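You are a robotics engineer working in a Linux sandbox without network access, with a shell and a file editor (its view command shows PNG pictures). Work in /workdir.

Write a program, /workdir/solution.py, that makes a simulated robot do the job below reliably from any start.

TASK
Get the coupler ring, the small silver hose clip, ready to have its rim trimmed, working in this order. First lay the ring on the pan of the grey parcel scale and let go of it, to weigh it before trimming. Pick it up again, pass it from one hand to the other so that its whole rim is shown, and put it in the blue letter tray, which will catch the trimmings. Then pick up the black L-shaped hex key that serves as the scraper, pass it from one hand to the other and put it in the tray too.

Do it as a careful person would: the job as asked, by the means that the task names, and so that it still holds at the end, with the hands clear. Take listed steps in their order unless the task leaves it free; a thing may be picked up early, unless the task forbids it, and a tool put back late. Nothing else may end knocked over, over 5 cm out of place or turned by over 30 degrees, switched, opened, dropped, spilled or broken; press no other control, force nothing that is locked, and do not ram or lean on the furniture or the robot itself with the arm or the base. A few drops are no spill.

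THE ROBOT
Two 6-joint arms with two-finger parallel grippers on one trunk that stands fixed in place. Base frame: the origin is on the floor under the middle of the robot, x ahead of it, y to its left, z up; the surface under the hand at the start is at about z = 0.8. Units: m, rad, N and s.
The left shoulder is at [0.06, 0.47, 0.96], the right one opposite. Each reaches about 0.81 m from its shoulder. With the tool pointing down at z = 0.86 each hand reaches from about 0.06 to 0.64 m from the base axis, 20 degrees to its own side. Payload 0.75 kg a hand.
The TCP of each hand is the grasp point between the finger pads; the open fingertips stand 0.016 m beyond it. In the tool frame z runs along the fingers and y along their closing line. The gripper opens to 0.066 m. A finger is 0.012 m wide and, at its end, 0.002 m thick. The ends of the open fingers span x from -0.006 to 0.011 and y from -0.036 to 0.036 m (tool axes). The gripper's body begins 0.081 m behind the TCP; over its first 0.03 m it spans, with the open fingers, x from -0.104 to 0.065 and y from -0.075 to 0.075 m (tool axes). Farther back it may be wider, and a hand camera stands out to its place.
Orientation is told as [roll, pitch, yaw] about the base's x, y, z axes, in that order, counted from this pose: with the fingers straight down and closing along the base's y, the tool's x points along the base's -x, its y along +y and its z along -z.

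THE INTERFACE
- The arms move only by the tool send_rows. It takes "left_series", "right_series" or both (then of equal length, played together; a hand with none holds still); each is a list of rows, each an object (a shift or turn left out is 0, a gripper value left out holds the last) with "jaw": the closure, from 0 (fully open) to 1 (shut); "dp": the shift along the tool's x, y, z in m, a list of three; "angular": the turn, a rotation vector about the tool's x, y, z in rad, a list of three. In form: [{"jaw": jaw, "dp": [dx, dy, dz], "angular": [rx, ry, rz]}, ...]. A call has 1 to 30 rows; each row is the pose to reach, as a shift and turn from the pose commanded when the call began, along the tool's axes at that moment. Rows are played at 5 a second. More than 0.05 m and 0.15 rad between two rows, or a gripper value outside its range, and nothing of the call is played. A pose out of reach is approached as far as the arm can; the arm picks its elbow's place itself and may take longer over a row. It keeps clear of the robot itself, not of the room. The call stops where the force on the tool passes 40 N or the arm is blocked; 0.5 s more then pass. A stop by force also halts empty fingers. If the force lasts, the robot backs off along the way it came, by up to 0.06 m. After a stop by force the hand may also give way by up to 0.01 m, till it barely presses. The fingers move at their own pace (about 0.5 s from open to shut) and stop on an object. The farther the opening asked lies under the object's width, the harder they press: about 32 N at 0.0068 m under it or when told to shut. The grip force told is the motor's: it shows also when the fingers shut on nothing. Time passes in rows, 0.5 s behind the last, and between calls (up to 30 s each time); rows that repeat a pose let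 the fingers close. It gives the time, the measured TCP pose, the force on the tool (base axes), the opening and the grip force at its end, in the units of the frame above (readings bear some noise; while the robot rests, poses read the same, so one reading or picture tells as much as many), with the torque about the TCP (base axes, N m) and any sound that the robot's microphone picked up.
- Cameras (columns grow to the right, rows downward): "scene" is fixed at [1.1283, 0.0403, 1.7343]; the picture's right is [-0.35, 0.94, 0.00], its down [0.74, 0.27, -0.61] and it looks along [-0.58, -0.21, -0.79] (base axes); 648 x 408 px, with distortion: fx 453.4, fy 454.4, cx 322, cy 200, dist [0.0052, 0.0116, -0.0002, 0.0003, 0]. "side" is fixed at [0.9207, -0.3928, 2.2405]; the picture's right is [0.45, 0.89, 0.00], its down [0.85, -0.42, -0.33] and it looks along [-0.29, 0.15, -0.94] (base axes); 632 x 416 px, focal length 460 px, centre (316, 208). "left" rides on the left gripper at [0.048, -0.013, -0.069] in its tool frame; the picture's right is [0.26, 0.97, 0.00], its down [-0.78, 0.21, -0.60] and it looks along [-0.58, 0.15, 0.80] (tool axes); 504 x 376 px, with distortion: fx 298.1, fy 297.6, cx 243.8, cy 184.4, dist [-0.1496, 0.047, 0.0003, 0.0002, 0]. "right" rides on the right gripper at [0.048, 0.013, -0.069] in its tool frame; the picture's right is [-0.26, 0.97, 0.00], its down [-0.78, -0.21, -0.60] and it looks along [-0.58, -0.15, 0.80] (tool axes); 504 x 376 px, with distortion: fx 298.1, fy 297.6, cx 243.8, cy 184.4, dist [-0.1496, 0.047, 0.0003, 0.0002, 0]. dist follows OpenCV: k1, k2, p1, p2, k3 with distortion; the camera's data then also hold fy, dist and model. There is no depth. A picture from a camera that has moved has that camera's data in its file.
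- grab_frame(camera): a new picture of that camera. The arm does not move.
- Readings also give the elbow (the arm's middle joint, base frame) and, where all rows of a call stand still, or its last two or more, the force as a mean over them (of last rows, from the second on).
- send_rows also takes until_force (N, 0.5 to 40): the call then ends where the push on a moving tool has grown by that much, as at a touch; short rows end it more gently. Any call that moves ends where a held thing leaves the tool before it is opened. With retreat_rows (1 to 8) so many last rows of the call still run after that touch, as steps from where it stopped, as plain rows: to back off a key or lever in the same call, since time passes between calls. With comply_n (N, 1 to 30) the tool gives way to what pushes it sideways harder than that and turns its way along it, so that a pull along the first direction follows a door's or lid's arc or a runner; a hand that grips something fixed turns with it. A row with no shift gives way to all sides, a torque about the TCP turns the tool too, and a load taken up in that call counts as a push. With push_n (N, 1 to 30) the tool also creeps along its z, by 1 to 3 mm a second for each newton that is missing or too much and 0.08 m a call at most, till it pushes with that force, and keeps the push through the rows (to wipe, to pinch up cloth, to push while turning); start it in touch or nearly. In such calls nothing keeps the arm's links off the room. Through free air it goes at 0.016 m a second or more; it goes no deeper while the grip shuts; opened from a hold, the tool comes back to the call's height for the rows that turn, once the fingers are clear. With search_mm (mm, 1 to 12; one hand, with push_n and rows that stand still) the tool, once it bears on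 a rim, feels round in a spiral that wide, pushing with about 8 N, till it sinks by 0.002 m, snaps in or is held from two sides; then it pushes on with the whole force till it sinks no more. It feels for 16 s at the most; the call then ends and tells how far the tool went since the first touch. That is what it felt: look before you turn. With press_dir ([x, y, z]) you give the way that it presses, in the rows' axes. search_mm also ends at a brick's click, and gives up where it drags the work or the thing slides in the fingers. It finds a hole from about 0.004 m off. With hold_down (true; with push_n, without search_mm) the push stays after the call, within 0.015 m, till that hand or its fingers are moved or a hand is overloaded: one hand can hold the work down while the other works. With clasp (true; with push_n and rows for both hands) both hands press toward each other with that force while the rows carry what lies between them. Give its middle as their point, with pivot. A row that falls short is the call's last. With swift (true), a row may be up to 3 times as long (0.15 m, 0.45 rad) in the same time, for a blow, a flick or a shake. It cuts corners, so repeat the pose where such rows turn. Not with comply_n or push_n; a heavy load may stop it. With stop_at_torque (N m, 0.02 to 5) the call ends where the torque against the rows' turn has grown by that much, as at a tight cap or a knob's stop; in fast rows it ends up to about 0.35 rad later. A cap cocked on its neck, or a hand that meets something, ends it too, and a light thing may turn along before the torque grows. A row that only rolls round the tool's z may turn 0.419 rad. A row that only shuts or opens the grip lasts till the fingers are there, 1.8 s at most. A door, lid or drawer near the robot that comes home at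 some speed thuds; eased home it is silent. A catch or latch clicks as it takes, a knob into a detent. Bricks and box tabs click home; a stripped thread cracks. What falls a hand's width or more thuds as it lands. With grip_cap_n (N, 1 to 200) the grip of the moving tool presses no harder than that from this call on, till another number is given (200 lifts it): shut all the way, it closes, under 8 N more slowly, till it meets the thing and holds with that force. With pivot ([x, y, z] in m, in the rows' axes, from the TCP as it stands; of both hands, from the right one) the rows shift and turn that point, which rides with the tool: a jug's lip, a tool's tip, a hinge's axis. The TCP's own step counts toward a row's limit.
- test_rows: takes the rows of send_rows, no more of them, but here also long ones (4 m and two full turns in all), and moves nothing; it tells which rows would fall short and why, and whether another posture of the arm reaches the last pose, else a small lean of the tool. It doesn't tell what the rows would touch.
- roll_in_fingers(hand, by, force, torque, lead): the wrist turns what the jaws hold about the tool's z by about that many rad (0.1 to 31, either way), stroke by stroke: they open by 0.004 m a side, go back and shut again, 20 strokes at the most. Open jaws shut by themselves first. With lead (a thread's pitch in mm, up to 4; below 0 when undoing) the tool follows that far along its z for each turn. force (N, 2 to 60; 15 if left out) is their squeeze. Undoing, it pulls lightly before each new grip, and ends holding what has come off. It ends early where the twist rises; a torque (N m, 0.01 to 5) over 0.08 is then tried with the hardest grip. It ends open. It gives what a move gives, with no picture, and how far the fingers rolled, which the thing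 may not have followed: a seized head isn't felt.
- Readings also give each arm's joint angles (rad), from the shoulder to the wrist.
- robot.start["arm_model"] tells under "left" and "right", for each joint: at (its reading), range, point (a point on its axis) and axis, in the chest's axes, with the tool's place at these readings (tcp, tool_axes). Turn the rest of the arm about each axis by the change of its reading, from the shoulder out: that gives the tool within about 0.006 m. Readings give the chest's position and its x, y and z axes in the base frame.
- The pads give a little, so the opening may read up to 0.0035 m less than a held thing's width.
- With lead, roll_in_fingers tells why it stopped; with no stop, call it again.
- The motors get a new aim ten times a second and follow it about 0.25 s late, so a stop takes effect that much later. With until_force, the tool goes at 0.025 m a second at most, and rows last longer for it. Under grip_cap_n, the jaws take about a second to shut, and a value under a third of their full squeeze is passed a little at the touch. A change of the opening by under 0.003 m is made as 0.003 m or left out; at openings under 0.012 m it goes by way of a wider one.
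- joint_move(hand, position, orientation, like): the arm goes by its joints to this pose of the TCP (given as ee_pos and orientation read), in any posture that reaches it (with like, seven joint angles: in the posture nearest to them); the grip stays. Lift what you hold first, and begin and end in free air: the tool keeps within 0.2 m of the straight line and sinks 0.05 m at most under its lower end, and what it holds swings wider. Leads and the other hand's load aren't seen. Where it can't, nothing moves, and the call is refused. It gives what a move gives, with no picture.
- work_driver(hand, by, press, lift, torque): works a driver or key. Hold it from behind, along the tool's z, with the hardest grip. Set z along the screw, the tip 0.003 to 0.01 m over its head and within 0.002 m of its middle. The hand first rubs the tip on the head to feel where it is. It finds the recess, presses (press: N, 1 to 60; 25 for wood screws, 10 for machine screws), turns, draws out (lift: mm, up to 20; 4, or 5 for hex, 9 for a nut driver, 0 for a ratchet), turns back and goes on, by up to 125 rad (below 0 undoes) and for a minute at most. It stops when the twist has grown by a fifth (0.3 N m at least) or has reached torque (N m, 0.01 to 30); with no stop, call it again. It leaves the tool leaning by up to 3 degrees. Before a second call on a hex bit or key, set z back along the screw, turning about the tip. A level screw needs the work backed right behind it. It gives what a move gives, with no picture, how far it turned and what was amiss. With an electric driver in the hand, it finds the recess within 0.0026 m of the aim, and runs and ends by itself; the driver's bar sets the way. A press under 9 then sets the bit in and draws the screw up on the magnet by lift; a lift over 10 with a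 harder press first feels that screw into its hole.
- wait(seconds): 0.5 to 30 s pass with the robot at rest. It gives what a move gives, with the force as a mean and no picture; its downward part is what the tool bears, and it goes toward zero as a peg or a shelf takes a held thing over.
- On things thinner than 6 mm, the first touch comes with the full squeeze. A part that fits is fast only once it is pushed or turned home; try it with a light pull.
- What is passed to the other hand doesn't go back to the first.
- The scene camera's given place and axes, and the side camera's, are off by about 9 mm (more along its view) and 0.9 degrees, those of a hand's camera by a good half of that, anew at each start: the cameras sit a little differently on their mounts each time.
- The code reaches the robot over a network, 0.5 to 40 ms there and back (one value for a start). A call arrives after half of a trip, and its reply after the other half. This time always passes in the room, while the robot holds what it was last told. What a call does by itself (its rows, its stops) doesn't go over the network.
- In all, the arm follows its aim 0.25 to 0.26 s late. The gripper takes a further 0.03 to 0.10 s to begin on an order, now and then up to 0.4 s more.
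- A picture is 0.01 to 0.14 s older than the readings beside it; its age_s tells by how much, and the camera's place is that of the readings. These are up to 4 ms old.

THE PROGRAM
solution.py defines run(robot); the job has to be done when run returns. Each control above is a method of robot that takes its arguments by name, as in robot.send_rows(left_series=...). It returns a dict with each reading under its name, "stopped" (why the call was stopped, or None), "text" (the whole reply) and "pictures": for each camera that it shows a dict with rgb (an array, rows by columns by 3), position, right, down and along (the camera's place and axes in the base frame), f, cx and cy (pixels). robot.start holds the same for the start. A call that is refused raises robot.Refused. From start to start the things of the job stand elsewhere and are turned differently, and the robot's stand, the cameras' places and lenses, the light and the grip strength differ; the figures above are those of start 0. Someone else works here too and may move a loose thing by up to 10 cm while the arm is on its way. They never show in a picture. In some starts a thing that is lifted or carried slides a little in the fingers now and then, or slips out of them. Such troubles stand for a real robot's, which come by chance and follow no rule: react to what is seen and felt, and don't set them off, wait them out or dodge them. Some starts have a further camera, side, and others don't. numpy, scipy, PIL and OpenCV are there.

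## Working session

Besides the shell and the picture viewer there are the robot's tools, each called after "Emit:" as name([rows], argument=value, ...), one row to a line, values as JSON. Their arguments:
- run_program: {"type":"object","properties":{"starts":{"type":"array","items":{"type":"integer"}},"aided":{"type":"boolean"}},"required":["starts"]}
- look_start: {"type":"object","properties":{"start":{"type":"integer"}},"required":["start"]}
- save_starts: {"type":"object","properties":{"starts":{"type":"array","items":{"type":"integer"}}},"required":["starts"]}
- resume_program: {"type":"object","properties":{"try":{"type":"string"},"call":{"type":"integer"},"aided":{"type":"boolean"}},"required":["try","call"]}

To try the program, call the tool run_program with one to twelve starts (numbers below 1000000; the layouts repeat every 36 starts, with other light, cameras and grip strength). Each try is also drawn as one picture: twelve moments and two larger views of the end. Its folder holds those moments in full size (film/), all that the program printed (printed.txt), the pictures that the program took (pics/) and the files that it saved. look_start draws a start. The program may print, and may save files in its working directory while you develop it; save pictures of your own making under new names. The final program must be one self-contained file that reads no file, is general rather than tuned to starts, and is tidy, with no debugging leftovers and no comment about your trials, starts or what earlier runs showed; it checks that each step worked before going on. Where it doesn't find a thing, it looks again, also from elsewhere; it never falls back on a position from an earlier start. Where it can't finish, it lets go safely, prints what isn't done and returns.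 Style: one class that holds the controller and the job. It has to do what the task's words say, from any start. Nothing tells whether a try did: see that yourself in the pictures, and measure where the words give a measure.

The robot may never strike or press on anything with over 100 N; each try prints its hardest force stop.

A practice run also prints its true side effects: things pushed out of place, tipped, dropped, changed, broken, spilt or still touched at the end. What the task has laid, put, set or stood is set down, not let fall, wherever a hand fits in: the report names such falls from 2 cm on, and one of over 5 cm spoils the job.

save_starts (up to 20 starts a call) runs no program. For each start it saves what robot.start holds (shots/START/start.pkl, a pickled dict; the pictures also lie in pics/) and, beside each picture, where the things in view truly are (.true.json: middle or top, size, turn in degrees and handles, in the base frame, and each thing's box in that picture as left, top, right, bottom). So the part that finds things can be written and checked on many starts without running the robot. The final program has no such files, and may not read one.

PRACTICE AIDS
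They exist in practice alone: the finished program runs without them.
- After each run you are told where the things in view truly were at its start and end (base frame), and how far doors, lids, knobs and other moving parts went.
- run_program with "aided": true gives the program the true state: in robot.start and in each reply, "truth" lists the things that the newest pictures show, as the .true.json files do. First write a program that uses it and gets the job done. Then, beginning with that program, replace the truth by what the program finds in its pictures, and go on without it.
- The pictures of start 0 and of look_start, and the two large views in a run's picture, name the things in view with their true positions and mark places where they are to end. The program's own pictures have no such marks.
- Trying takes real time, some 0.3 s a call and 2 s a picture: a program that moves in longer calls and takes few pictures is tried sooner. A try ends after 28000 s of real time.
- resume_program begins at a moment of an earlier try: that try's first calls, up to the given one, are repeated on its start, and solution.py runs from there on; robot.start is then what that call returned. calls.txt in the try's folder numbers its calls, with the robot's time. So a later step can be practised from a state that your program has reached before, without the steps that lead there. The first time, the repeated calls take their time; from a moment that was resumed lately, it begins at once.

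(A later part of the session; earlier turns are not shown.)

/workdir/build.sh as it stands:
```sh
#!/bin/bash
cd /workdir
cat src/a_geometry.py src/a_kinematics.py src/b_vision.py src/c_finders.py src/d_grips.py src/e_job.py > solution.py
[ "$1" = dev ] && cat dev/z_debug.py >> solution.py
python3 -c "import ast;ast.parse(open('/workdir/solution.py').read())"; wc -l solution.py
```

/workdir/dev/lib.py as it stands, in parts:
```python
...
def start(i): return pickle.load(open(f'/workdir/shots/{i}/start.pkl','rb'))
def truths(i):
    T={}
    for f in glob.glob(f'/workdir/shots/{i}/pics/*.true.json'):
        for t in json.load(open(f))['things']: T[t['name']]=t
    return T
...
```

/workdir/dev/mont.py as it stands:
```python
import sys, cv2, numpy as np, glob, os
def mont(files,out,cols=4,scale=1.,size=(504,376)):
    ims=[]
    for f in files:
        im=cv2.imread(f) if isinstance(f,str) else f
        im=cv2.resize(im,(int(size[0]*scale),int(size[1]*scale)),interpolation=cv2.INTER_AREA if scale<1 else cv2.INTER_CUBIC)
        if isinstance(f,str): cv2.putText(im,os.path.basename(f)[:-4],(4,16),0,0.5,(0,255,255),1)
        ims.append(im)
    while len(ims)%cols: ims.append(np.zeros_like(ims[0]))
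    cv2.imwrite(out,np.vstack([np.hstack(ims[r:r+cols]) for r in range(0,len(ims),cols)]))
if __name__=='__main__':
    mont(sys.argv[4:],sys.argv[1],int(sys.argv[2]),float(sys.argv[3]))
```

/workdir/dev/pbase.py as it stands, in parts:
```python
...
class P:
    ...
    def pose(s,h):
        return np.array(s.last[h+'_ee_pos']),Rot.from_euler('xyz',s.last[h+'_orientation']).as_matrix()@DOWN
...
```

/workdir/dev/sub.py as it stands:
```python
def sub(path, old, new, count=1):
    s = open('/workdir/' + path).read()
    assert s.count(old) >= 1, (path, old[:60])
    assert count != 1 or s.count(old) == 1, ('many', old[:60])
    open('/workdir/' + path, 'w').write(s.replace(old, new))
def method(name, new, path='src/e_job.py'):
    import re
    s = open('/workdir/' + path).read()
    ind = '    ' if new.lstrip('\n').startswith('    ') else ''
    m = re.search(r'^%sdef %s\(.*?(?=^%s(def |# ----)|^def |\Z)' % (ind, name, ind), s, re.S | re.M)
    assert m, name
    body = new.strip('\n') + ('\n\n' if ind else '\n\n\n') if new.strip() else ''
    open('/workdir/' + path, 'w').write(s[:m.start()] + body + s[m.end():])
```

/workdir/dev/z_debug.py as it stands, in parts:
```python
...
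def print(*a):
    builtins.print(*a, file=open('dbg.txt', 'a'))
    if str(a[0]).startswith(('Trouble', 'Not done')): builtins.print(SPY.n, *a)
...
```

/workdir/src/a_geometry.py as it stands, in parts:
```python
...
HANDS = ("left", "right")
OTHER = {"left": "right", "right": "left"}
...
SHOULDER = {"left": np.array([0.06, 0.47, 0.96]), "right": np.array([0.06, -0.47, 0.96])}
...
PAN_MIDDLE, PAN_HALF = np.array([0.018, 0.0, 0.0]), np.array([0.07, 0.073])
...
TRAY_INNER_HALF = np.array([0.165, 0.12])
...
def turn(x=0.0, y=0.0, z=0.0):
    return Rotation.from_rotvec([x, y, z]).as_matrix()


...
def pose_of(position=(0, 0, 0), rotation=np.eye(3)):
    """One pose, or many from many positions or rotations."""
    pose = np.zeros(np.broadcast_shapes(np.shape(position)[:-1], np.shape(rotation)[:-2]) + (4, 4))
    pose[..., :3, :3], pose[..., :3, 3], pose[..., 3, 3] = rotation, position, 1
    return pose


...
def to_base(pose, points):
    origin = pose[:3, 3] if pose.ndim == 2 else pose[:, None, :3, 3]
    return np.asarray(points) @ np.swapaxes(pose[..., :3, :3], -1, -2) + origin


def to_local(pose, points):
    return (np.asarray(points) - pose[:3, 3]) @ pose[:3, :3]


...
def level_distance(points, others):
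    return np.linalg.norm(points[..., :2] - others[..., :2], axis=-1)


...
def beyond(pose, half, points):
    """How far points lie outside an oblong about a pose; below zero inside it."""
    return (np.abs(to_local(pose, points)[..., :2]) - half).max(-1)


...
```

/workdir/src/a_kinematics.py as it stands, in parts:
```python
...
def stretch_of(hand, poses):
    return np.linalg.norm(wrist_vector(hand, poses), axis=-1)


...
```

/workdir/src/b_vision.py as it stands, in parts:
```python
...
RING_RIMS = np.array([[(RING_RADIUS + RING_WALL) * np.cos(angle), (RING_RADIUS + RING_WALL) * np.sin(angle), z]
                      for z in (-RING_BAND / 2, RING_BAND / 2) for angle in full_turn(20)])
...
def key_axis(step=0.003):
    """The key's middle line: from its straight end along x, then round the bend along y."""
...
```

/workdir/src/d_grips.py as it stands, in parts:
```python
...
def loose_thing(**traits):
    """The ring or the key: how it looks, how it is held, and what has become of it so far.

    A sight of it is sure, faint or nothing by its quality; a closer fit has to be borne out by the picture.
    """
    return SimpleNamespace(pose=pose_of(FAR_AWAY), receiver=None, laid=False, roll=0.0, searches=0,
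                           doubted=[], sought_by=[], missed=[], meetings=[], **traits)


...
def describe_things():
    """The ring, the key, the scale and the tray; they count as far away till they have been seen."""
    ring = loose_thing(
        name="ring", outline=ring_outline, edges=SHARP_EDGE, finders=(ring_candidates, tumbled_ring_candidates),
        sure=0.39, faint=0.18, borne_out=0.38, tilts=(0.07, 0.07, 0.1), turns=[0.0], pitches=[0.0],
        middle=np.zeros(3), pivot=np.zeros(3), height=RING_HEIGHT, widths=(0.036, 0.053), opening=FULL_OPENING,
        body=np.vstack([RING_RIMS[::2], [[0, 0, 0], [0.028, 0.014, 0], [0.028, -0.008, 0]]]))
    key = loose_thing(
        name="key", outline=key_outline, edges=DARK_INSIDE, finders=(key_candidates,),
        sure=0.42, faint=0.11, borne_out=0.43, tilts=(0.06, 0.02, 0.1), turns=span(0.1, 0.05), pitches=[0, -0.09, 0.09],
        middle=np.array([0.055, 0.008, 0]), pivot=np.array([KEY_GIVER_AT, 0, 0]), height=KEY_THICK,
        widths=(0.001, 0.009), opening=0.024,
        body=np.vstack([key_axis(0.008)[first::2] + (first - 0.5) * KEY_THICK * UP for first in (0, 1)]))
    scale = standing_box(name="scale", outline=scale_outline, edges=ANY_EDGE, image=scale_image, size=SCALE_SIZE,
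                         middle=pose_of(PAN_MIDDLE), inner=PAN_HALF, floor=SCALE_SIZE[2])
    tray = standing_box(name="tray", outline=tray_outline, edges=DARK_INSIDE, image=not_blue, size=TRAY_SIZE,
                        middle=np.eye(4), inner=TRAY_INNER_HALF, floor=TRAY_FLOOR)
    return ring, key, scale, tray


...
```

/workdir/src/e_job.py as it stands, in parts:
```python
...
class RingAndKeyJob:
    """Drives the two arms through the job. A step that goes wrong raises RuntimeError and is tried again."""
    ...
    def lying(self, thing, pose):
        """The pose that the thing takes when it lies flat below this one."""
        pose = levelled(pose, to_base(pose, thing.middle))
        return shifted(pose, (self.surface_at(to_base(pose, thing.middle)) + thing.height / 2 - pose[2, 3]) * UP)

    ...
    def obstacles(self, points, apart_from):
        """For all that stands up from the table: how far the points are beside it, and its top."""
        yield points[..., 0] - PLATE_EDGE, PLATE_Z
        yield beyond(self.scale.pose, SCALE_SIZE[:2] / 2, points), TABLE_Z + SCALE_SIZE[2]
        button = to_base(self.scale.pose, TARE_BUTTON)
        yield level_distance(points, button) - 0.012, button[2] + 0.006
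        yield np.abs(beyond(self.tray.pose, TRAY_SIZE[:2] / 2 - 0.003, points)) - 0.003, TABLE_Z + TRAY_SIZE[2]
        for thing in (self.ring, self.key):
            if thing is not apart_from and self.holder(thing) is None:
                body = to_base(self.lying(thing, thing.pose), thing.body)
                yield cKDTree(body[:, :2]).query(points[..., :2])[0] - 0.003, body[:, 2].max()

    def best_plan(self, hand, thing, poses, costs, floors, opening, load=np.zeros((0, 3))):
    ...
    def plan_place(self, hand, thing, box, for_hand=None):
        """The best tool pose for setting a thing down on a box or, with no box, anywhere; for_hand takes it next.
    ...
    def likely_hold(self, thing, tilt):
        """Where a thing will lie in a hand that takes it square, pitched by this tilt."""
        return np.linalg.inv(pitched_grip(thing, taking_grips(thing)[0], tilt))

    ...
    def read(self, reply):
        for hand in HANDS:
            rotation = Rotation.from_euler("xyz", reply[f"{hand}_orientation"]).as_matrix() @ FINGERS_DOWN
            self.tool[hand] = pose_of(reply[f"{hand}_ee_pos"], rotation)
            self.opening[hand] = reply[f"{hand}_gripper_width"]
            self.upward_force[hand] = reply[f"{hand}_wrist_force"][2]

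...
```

```bash
cd /workdir; cat /tmp/t_w.py; OMP_NUM_THREADS=1 timeout 500 python3 /tmp/t_w.py 2>&1 | tail -40
```

```text
exec(open('/workdir/dev/lib.py').read())
class R: Refused=KeyError
for i in range(36):
    r=R(); r.start=start(i); T=truths(i); j=RingAndKeyJob(r)
    if 'parcel scale' not in T: continue
    j.scale.pose=pose_of(T['parcel scale']['centre'][:2]+[.8],turn(z=np.radians(T['parcel scale']['yaw']+90)))
    t=T['rack letter tray']; j.tray.pose=pose_of(t['top'][:2]+[.8],turn(z=np.radians(t['yaw']+90)))
    giver=OTHER[min(HANDS,key=lambda h:j.plan_place(h,j.ring,j.tray).cost)]; h=OTHER[giver]
    out=f'{i} giver {giver} '
    for fh in (None,giver):
        p=j.plan_place(h,j.ring,j.scale,fh); P=p.pose@j.likely_hold(j.ring,p.tilt); j.ring.pose=j.lying(j.ring,P)
        g=j.plan_grip(giver,j.ring)
        out+='| cost %.1f edge %.0f reach %.3f grip %.0f tilt %.0f '%(p.cost,-1e3*beyond(j.scale.pose@j.scale.middle,PAN_HALF,to_base(P,j.ring.body)).max(),level_distance(P[:3,3],SHOULDER[giver]),g.cost,np.degrees(g.tilt))
    if level_distance(j.scale.pose[:3,3],SHOULDER[giver])>.7: print(out)
0 giver left | cost 0.0 edge 41 reach 0.806 grip 4547 tilt 50 | cost 6.0 edge 41 reach 0.806 grip 4547 tilt 50 
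2 giver left | cost 0.0 edge 42 reach 0.788 grip 1669 tilt 50 | cost 4.4 edge 13 reach 0.729 grip 5 tilt 40 
3 giver left | cost 0.0 edge 42 reach 0.773 grip 350 tilt 50 | cost 2.5 edge 21 reach 0.723 grip 4 tilt 40 
4 giver left | cost 0.0 edge 42 reach 0.792 grip 2250 tilt 50 | cost 5.1 edge 13 reach 0.734 grip 5 tilt 45 
10 giver left | cost 0.0 edge 41 reach 0.803 grip 3840 tilt 50 | cost 6.0 edge 41 reach 0.810 grip 5267 tilt 50 
11 giver left | cost 0.0 edge 42 reach 0.791 grip 2127 tilt 50 | cost 6.0 edge 42 reach 0.784 grip 1267 tilt 50 
12 giver left | cost 0.0 edge 42 reach 0.773 grip 394 tilt 50 | cost 3.5 edge 13 reach 0.722 grip 4 tilt 40 
13 giver left | cost 0.0 edge 41 reach 0.845 grip 15035 tilt 50 | cost 6.0 edge 41 reach 0.852 grip 17764 tilt 50 
16 giver left | cost 0.0 edge 42 reach 0.724 grip 9 tilt 45 | cost 0.1 edge 36 reach 0.703 grip 3 tilt 35 
18 giver left | cost 0.0 edge 42 reach 0.790 grip 1891 tilt 50 | cost 4.7 edge 13 reach 0.731 grip 5 tilt 45 
20 giver left | cost 0.0 edge 40 reach 0.719 grip 8 tilt 50 | cost 0.3 edge 36 reach 0.709 grip 4 tilt 40 
21 giver left | cost 0.0 edge 42 reach 0.767 grip 137 tilt 50 | cost 2.8 edge 21 reach 0.725 grip 5 tilt 40 
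22 giver left | cost 0.0 edge 42 reach 0.751 grip 12 tilt 50 | cost 1.4 edge 26 reach 0.716 grip 4 tilt 40 
25 giver left | cost 0.0 edge 42 reach 0.770 grip 217 tilt 50 | cost 3.0 edge 13 reach 0.717 grip 4 tilt 40 
27 giver left | cost 0.0 edge 42 reach 0.741 grip 11 tilt 45 | cost 0.7 edge 29 reach 0.710 grip 3 tilt 35 
28 giver left | cost 0.0 edge 42 reach 0.730 grip 10 tilt 45 | cost 0.3 edge 36 reach 0.709 grip 4 tilt 40 
30 giver left | cost 0.0 edge 42 reach 0.791 grip 2127 tilt 50 | cost 6.0 edge 42 reach 0.784 grip 1267 tilt 50 
33 giver left | cost 0.0 edge 42 reach 0.713 grip 8 tilt 50 | cost 0.1 edge 37 reach 0.703 grip 5 tilt 45 
```

```bash
cd /workdir; cat > /tmp/t_w2.py <<'EOF'
exec(open('/workdir/dev/lib.py').read())
class R: Refused=KeyError
for i in range(36):
    r=R(); r.start=start(i); T=truths(i); j=RingAndKeyJob(r)
    if 'parcel scale' not in T: continue
    j.scale.pose=pose_of(T['parcel scale']['centre'][:2]+[.8],turn(z=np.radians(T['parcel scale']['yaw']+90)))
    t=T['rack letter tray']; j.tray.pose=pose_of(t['top'][:2]+[.8],turn(z=np.radians(t['yaw']+90)))
    giver=OTHER[min(HANDS,key=lambda h:j.plan_place(h,j.ring,j.tray).cost)]
    p=j.plan_place(giver,j.ring,j.scale,giver); P=p.pose@j.likely_hold(j.ring,p.tilt)
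    if level_distance(j.scale.pose[:3,3],SHOULDER[giver])>.74: print(i,giver,j.scale.pose[:2,3],'cost %.1f edge %.0f reach %.3f tilt %.0f'%(p.cost,-1e3*beyond(j.scale.pose@j.scale.middle,PAN_HALF,to_base(P,j.ring.body)).max(),level_distance(P[:3,3],SHOULDER[giver]),np.degrees(p.tilt)),(to_local(j.scale.pose@j.scale.middle,P[:3,3])*1e3).round(0))
EOF
OMP_NUM_THREADS=1 timeout 500 python3 /tmp/t_w2.py 2>&1 | tail -40; grep -n "def excess" -A4 src/a_geometry.py; grep -v "^   \|^  \[" runs/035_start578/dbg.txt | tail -32
```

```text
0 left [ 0.335 -0.27 ] cost 10.2 edge 5 reach 0.747 tilt 48 [-42.  36.  26.]
2 left [ 0.325 -0.254] cost 7.8 edge 21 reach 0.749 tilt 48 [-26.  20.  26.]
3 left [ 0.365 -0.22 ] cost 6.0 edge 22 reach 0.733 tilt 44 [-26.  20.  26.]
4 left [ 0.325 -0.259] cost 8.3 edge 13 reach 0.744 tilt 48 [-34.  29.  26.]
10 left [ 0.325 -0.286] cost 12.9 edge 5 reach 0.759 tilt 52 [-42.  37.  26.]
11 left [ 0.325 -0.266] cost 9.1 edge 13 reach 0.750 tilt 48 [-34.  29.  26.]
12 left [ 0.325 -0.246] cost 7.1 edge 14 reach 0.732 tilt 44 [-34.  28.  26.]
13 left [ 0.354 -0.32 ] cost 220.6 edge -26 reach 0.760 tilt 52 [-73.  69.  26.]
18 left [ 0.325 -0.256] cost 8.1 edge 21 reach 0.751 tilt 48 [-26.  21.  26.]
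21 left [ 0.37 -0.22] cost 6.2 edge 22 reach 0.735 tilt 44 [-26.  20.  26.]
22 left [ 0.325 -0.222] cost 5.1 edge 22 reach 0.720 tilt 40 [-26.  20.  26.]
25 left [ 0.375 -0.22 ] cost 6.4 edge 22 reach 0.737 tilt 44 [-26.  20.  26.]
30 left [ 0.325 -0.266] cost 9.1 edge 13 reach 0.750 tilt 48 [-34.  29.  26.]
139:def excess(value, scale):
140-    """A cost that is zero up to zero and 1 at the scale."""
141-    return (np.maximum(value, 0) / scale) ** 2
142-
143-
[20] t37 find ring
[22] t44 survey left scale
[22] t44 pick_up left ring
[40] t78 put left ring scale left
  place cost 8.5 tilt 40 at [ 0.318 -0.205  0.84 ]
[56] t99 find ring
Done: weighing the ring
[61] t111 find ring
[62] t111 survey right tray
[62] t111 pick_up left ring
Trouble in passing the ring and putting it in the tray: the ring is no longer where it was
[69] t128 recover 
[71] t131 find ring
[75] t139 survey right tray
[75] t139 pick_up left ring
[97] t169 hand_over left ring
[114] t208 put right ring tray
  place cost 20.1 tilt 20 at [ 0.649 -0.237  0.823]
[128] t228 find ring
Done: passing the ring and putting it in the tray
[131] t233 find key
[133] t237 survey right tray
[133] t237 pick_up left key
[161] t275 hand_over left key
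[179] t314 put right key tray
  place cost 16.0 tilt 24 at [ 0.647 -0.212  0.823]
[193] t334 find key
Done: passing the key and putting it in the tray
[197] t341 find ring
[199] t343 find key
Done: checking the tray
calls 203 cpu 64 lag {'left': [[-1.0, 30.0, 18.0, 3.0, 4.0, -4.0], [-3.0, 13.0, -6.0, -4.0, -1.0, -3.0]], 'right': [[3.0, 31.0, 22.0, 3.0, 5.0, -3.0], [-7.0, 7.0, -4.0, -9.0, -8.0, -1.0]]}
```

```bash
cd /workdir; diff -r /tmp/src_bak_035 src; ls runs/035_start578 | tr '\n' ' '; sed -n '/put right ring tray/,$p' runs/035_start578/dbg.txt | cut -c1-170 | grep -v "watch\|look_closer" | head -40; R=runs/035_start578; python3 dev/mont.py v/a.png 3 1 $(ls $R/ov_*.jpg | awk -F_ '{n=$NF+0; if ((n>=128 && n<=131) || n>=193) print}')
```

```text
diff -r /tmp/src_bak_035/a_geometry.py src/a_geometry.py
42a43
> DISPLAY_MIDDLE, DISPLAY_HALF = np.array([-0.0865, 0.0, 0.018]), np.array([0.012, 0.0305])
49a51
> CLOSE_VIEW = 0.7
diff -r /tmp/src_bak_035/b_vision.py src/b_vision.py
184c184,190
<     return box_outline(eye, SCALE_SIZE, [SCALE_SIZE[2]] * 4)
---
>     """From close by, the display is part of it too."""
>     parts = [box_outline(eye, SCALE_SIZE, [SCALE_SIZE[2]] * 4)]
>     for axis, way in product((0, 1), (-1, 1)) if np.linalg.norm(eye) < CLOSE_VIEW else []:
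>         outward, along = np.eye(3)[axis] * way, np.eye(3)[1 - axis]
>         points = outward * DISPLAY_HALF[axis] + span(DISPLAY_HALF[1 - axis] - 0.003, 0.005)[:, None] * along
>         parts.append(seen_from(eye, DISPLAY_MIDDLE + points, along, outward))
>     return tuple(np.vstack(part) for part in zip(*parts))
diff -r /tmp/src_bak_035/c_finders.py src/c_finders.py
178,179c178,181
< def without_blue(view):
<     """The picture's brightness, with blue things painted over in the shade of what is around them."""
---
> def scale_image(view):
>     """The picture's brightness; from afar the tray could pass for the scale, so blue things are painted over."""
>     if view.pose[2, 3] < TABLE_Z + CLOSE_VIEW:
>         return view.light
diff -r /tmp/src_bak_035/d_grips.py src/d_grips.py
31c31
<     scale = standing_box(name="scale", outline=scale_outline, edges=ANY_EDGE, image=without_blue, size=SCALE_SIZE,
---
>     scale = standing_box(name="scale", outline=scale_outline, edges=ANY_EDGE, image=scale_image, size=SCALE_SIZE,
calls.txt dbg.txt film film.png log.pkl ov_005.jpg ov_008.jpg ov_009.jpg ov_011.jpg ov_013.jpg ov_016.jpg ov_018.jpg ov_020.jpg ov_022.jpg ov_024.jpg ov_027.jpg ov_029.jpg ov_040.jpg ov_043.jpg ov_060.jpg ov_062.jpg ov_067.jpg ov_069.jpg ov_075.jpg ov_079.jpg ov_081.jpg ov_083.jpg ov_097.jpg ov_100.jpg ov_104.jpg ov_106.jpg ov_108.jpg ov_118.jpg ov_131.jpg ov_133.jpg ov_138.jpg ov_140.jpg ov_143.jpg ov_167.jpg ov_170.jpg ov_172.jpg ov_174.jpg ov_197.jpg ov_199.jpg ov_201.jpg pics printed.txt solution.py views.pkl [114] t208 put right ring tray
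  place cost 20.1 tilt 20 at [ 0.649 -0.237  0.823]
  [118] look_at_hold ring sup 0.55 shown 0.77 moved [-0.5  1.7 -0. ] rot [ 1. -1. -0.] hturn -4
  [124] touched, off goal mm [-2.   1.3  1.9] tilt 20
   !! call 126 send_rows stopped in row 11 (right hand): the force on the tool passed its limit at 40 N (the readings are from after the stop); the commanded pose is now 
[128] t228 find ring
  [131] sight ring q 1.14 sup 0.63 shown 1.00 at [ 0.64  -0.225  0.806] off [-8. 10. -4.]
  [131] box tray sup 0.86 shown 0.21 at [ 0.745 -0.138  0.8  ] tilt 0.2
Done: passing the ring and putting it in the tray
[131] t233 find key
  [133] sight key q 0.84 sup 0.88 shown 1.00 at [ 0.324 -0.105  0.799] off [-42. -18.  -3.]
  [133] box scale sup 0.83 shown 0.10 at [ 0.293 -0.252  0.8  ] tilt 0.1
[133] t237 survey right tray
    box now [ 0.751 -0.147]
[133] t237 pick_up left key
  [138] box scale sup 0.81 shown 0.57 at [ 0.329 -0.244  0.794] tilt 1.3
  [152] touched, off goal mm [ 1.2 -0.2  0.4] tilt 10
  [153] grasp w 0.0046 in hand [20.2 -0.  11.9]
   !! call 156 send_rows stopped in row 2 (left hand): the force on the tool passed its limit at 40 N (the readings are from after the stop); the commanded pose is now th
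   !! call 158 send_rows stopped in row 3 (left hand): the force on the tool passed its limit at 40 N (the readings are from after the stop); the commanded pose is now th
[161] t275 hand_over left key
  [175] grasp w 0.0043 in hand [ 50.7  -0.1 -14.1]
[179] t314 put right key tray
  place cost 16.0 tilt 24 at [ 0.647 -0.212  0.823]
  [190] touched, off goal mm [-1.3  0.3 10.7] tilt 24
   !! call 192 send_rows stopped in row 12 (right hand): the force on the tool passed its limit at 40 N (the readings are from after the stop); the commanded pose is now 
[193] t334 find key
  [197] sight key q 1.18 sup 0.87 shown 0.95 at [ 0.658 -0.203  0.789] off [  3.   8. -17.]
  [197] box tray sup 0.93 shown 0.19 at [ 0.747 -0.136  0.801] tilt 0.1
Done: passing the key and putting it in the tray
[197] t341 find ring
  [199] sight ring q 0.86 sup 0.52 shown 1.00 at [ 0.641 -0.217  0.804] off [-7. 17. -2.]
  [199] box tray sup 0.86 shown 0.26 at [ 0.749 -0.134  0.801] tilt 0.4
[199] t343 find key
  [201] sight key q 1.27 sup 0.87 shown 0.95 at [ 0.657 -0.203  0.79 ] off [3. 9. 1.]
  [201] box tray sup 0.91 shown 0.20 at [ 0.747 -0.136  0.799] tilt 0.1
Done: checking the tray
calls 203 cpu 64 lag {'left': [[-1.0, 30.0, 18.0, 3.0, 4.0, -4.0], [-3.0, 13.0, -6.0, -4.0, -1.0, -3.0]], 'right': [[3.0, 31.0, 22.0, 3.0, 5.0, -3.0], [-7.0, 7.0, -4.0, -
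```

View /workdir/v/a.png

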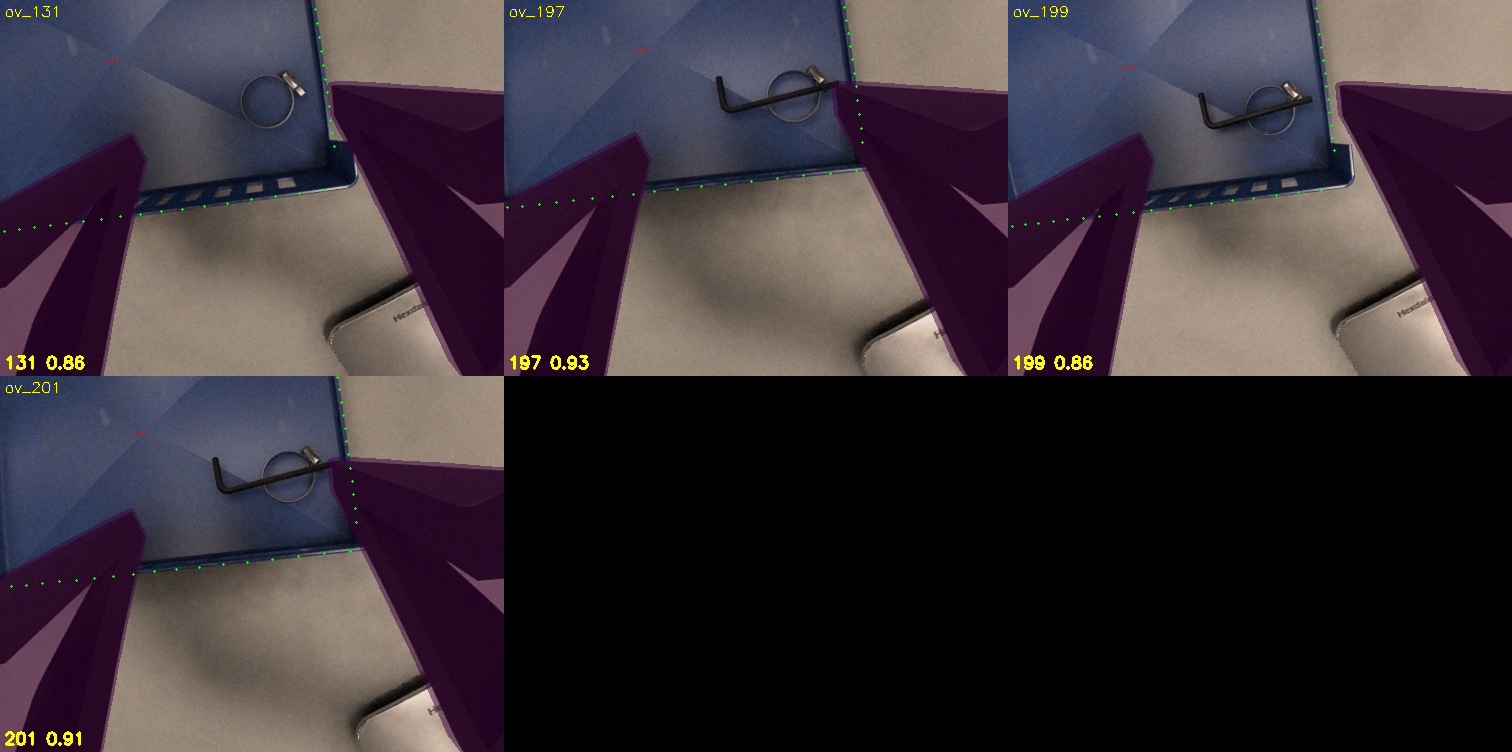

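```bash
cd /workdir; cat > dev/t_both.py <<'EOF'
exec(open('/workdir/dev/lib.py').read())
class R: Refused=KeyError
def one(a):
    i,off=a
    r=R(); r.start=start(i); T=truths(i); j=RingAndKeyJob(r)
    t=T['rack letter tray']; j.tray.pose=pose_of(np.r_[t['top'][:2],.8]+off,turn(z=np.radians(t['yaw']+90)))
    out=f'{i} {off[:2]*1e3} '; P={}; worst=0
    for th in (j.ring,j.key):
        h=min(HANDS,key=lambda h:j.plan_place(h,th,j.tray).cost)
        pitch=np.clip(j.plan_place(h,th,j.tray).tilt,.2,.4)
        j.held[h],j.in_hand[h]=th,j.likely_hold(th,pitch)
        p=j.plan_place(h,th,j.tray); th.pose=j.lying(th,p.pose@j.in_hand[h]); j.held[h]=None
        out+='| %s %s cost %5.1f edge %3.0f stretch %.3f tilt %.0f '%(th.name,h[0],p.cost,-1e3*beyond(j.tray.pose,TRAY_INNER_HALF,to_base(th.pose,th.body)).max(),stretch_of(h,p.pose),np.degrees(p.tilt)); worst=max(worst,p.cost)
    gap=level_distance(to_base(j.key.pose,key_axis()),j.ring.pose[:3,3]).min()-.0235
    return out+'| gap %.0f'%(gap*1e3),worst,gap
from multiprocessing import Pool
ids=[int(a) for a in sys.argv[1:]] or range(36)
offs=[np.zeros(3)]+([np.array([.015,0,0]),np.array([.01,.015,0]),np.array([.02,.02,0])] if sys.argv[1:] else [])
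with Pool(2) as p:
    for out,w,g in p.map(one,[(i,o) for i in ids for o in offs],1):
        if w>6 or g<.015 or sys.argv[1:]: print(out)
EOF
OMP_NUM_THREADS=1 timeout 560 python3 dev/t_both.py; python3 -c "
exec(open('/workdir/dev/lib.py').read())
print(truths(2)['rack letter tray'])"
```

```text
0 [0. 0.] | ring r cost   6.1 edge  17 stretch 0.590 tilt 24 | key r cost  12.2 edge   6 stretch 0.598 tilt 16 | gap 43
1 [0. 0.] | ring r cost   6.1 edge  17 stretch 0.590 tilt 12 | key r cost   0.6 edge  41 stretch 0.586 tilt 12 | gap 30
2 [0. 0.] | ring r cost  17.5 edge  14 stretch 0.589 tilt 24 | key r cost   8.5 edge  36 stretch 0.593 tilt 24 | gap 12
3 [0. 0.] | ring r cost   6.4 edge  17 stretch 0.577 tilt 24 | key r cost   9.6 edge  22 stretch 0.597 tilt -16 | gap 36
4 [0. 0.] | ring r cost   6.7 edge  17 stretch 0.580 tilt 24 | key r cost  12.0 edge   6 stretch 0.593 tilt 16 | gap 54
5 [0. 0.] | ring r cost  17.3 edge  15 stretch 0.594 tilt 8 | key l cost  10.3 edge  30 stretch 0.599 tilt 20 | gap 181
6 [0. 0.] | ring l cost   6.7 edge  17 stretch 0.587 tilt 24 | key l cost   9.4 edge  24 stretch 0.597 tilt -16 | gap 26
8 [0. 0.] | ring r cost   5.9 edge  17 stretch 0.581 tilt 24 | key r cost  14.2 edge  39 stretch 0.568 tilt 36 | gap 108
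9 [0. 0.] | ring r cost  15.0 edge  18 stretch 0.594 tilt 12 | key r cost   3.0 edge  33 stretch 0.591 tilt 12 | gap 34
10 [0. 0.] | ring r cost   8.2 edge  18 stretch 0.591 tilt 12 | key r cost   2.3 edge  30 stretch 0.590 tilt 12 | gap 71
11 [0. 0.] | ring r cost   6.2 edge  15 stretch 0.587 tilt 12 | key r cost   2.3 edge  40 stretch 0.590 tilt 16 | gap 23
12 [0. 0.] | ring r cost  12.7 edge   6 stretch 0.596 tilt 12 | key r cost   2.5 edge  41 stretch 0.589 tilt 16 | gap 15
13 [0. 0.] | ring r cost   6.7 edge  14 stretch 0.585 tilt 24 | key r cost   0.6 edge  34 stretch 0.582 tilt 12 | gap 35
15 [0. 0.] | ring l cost   6.9 edge  15 stretch 0.592 tilt 12 | key l cost   0.5 edge  50 stretch 0.586 tilt 12 | gap 38
16 [0. 0.] | ring r cost   6.2 edge  15 stretch 0.583 tilt 12 | key r cost   2.0 edge  45 stretch 0.591 tilt 16 | gap 19
17 [0. 0.] | ring r cost   5.9 edge  17 stretch 0.569 tilt 24 | key r cost  16.6 edge   4 stretch 0.539 tilt 36 | gap 56
18 [0. 0.] | ring r cost  16.0 edge  14 stretch 0.596 tilt 24 | key r cost  10.3 edge  10 stretch 0.599 tilt 12 | gap 9
21 [0. 0.] | ring r cost   7.5 edge  17 stretch 0.588 tilt 24 | key r cost   0.7 edge  34 stretch 0.580 tilt 12 | gap 38
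22 [0. 0.] | ring r cost   6.2 edge  18 stretch 0.594 tilt 12 | key r cost   4.1 edge  41 stretch 0.599 tilt 16 | gap 28
23 [0. 0.] | ring l cost  18.2 edge  17 stretch 0.573 tilt 24 | key l cost   9.3 edge  20 stretch 0.591 tilt 12 | gap 6
26 [0. 0.] | ring l cost   6.6 edge  17 stretch 0.571 tilt 24 | key l cost   8.7 edge  29 stretch 0.597 tilt 20 | gap 63
29 [0. 0.] | ring l cost   8.2 edge  14 stretch 0.575 tilt 20 | key l cost   8.1 edge  38 stretch 0.594 tilt 24 | gap 78
30 [0. 0.] | ring r cost   6.8 edge  17 stretch 0.597 tilt 12 | key r cost   7.8 edge  41 stretch 0.592 tilt 24 | gap 78
31 [0. 0.] | ring r cost   6.7 edge  15 stretch 0.593 tilt 12 | key r cost   3.8 edge  27 stretch 0.593 tilt 12 | gap 81
32 [0. 0.] | ring r cost   6.5 edge  15 stretch 0.585 tilt 12 | key r cost   1.3 edge  38 stretch 0.587 tilt 12 | gap 35
33 [0. 0.] | ring r cost   9.6 edge  14 stretch 0.584 tilt 24 | key r cost   7.4 edge  27 stretch 0.598 tilt 16 | gap 41
34 [0. 0.] | ring r cost  13.9 edge  15 stretch 0.592 tilt 12 | key r cost   3.2 edge  27 stretch 0.591 tilt 12 | gap 61
{'name': 'rack letter tray', 'top': [0.748, -0.145, 0.804], 'size': [0.24, 0.33], 'yaw': -22.0}
```

```bash
cd /workdir; python3 - <<'EOF'
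exec(open('/workdir/dev/sub.py').read())
sub('src/e_job.py','''                body = to_base(self.lying(thing, thing.pose), thing.body)
                yield cKDTree(body[:, :2]).query(points[..., :2])[0] - 0.003, body[:, 2].max()
''','''                core = to_base(self.lying(thing, thing.pose), thing.core)
                beside = cKDTree(core[:, :2]).query(points[..., :2])[0] - thing.girth
                yield np.maximum(beside, -0.003), core[0, 2] + thing.height / 2
''')
sub('src/d_grips.py','''    A sight of it is sure, faint or nothing by its quality; a closer fit has to be borne out by the picture.
''','''    A sight of it is sure, faint or nothing by its quality; a closer fit has to be borne out by the picture.
    Lying, it takes up what is within its girth of its core.
''')
sub('src/d_grips.py','''        body=np.vstack([RING_RIMS[::2], [[0, 0, 0], [0.028, 0.014, 0], [0.028, -0.008, 0]]]))
''','''        core=np.array([[0, 0, 0], [0.009, 0.004, 0]]), girth=0.023,
        body=np.vstack([RING_RIMS[::2], [[0, 0, 0], [0.028, 0.014, 0], [0.028, -0.008, 0]]]))
''')
sub('src/d_grips.py','''        widths=(0.001, 0.009), opening=0.024,
''','''        widths=(0.001, 0.009), opening=0.024, core=key_axis(), girth=0.003,
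''')
EOF
OMP_NUM_THREADS=1 timeout 560 python3 dev/t_both.py 2 18 23 12 17
```

```text
2 [0. 0.] | ring r cost  17.5 edge  14 stretch 0.589 tilt 24 | key r cost   8.5 edge  36 stretch 0.593 tilt 24 | gap 12
2 [15.  0.] | ring r cost  19.5 edge  25 stretch 0.586 tilt 36 | key r cost  12.2 edge  36 stretch 0.587 tilt 32 | gap 12
2 [10. 15.] | ring r cost  18.8 edge  17 stretch 0.596 tilt 28 | key r cost  19.6 edge  14 stretch 0.598 tilt 20 | gap 18
2 [20. 20.] | ring r cost  20.1 edge  17 stretch 0.599 tilt 32 | key r cost  24.1 edge   2 stretch 0.575 tilt 20 | gap 8
18 [0. 0.] | ring r cost  16.0 edge  14 stretch 0.596 tilt 24 | key r cost  10.3 edge  10 stretch 0.599 tilt 12 | gap 9
18 [15.  0.] | ring r cost  20.0 edge  16 stretch 0.599 tilt 28 | key r cost  23.2 edge  14 stretch 0.590 tilt 36 | gap 3
18 [10. 15.] | ring r cost  19.7 edge  14 stretch 0.594 tilt 24 | key r cost  18.5 edge  31 stretch 0.582 tilt 32 | gap 17
18 [20. 20.] | ring r cost  21.0 edge  13 stretch 0.594 tilt 28 | key r cost  19.0 edge  31 stretch 0.593 tilt 32 | gap 17
23 [0. 0.] | ring l cost  18.2 edge  17 stretch 0.573 tilt 24 | key l cost  11.5 edge   4 stretch 0.592 tilt 12 | gap 21
23 [15.  0.] | ring l cost  18.1 edge  17 stretch 0.586 tilt 24 | key l cost  15.4 edge  30 stretch 0.598 tilt 16 | gap 14
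23 [10. 15.] | ring l cost  17.8 edge  17 stretch 0.575 tilt 24 | key l cost  12.1 edge   6 stretch 0.595 tilt 12 | gap 21
23 [20. 20.] | ring l cost  17.6 edge  17 stretch 0.581 tilt 24 | key l cost  11.9 edge  29 stretch 0.585 tilt 20 | gap 13
12 [0. 0.] | ring r cost  12.7 edge   6 stretch 0.596 tilt 12 | key r cost   2.3 edge  41 stretch 0.589 tilt 16 | gap 15
12 [15.  0.] | ring r cost  14.1 edge   5 stretch 0.597 tilt 16 | key r cost   5.0 edge  41 stretch 0.593 tilt 20 | gap 16
12 [10. 15.] | ring r cost  17.3 edge  18 stretch 0.587 tilt 12 | key r cost  17.2 edge  15 stretch 0.590 tilt 16 | gap 4
12 [20. 20.] | ring r cost  17.7 edge  17 stretch 0.591 tilt 24 | key r cost   8.2 edge  14 stretch 0.589 tilt 12 | gap 18
17 [0. 0.] | ring r cost   5.9 edge  17 stretch 0.569 tilt 24 | key r cost  16.6 edge   4 stretch 0.539 tilt 36 | gap 56
17 [15.  0.] | ring r cost   5.8 edge  17 stretch 0.581 tilt 24 | key r cost  16.0 edge   4 stretch 0.554 tilt 36 | gap 76
17 [10. 15.] | ring r cost   6.0 edge  17 stretch 0.582 tilt 24 | key r cost  16.9 edge   4 stretch 0.562 tilt 36 | gap 49
17 [20. 20.] | ring r cost   6.3 edge  17 stretch 0.579 tilt 28 | key r cost  16.8 edge   4 stretch 0.573 tilt 36 | gap 40
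```

```bash
cd /workdir; ./build.sh dev && python3 dev/names.py && python3 dev/mock.py 3 | tail -8
```

```text
1751 solution.py
undefined set()
no such attr set() unused methods set()
unused set()
long lines 12
3 calls 193 ['ring laid by left on 0.818', 'ring passed', 'ring laid by right on 0.804', 'key passed', 'key laid by right on 0.804']
```

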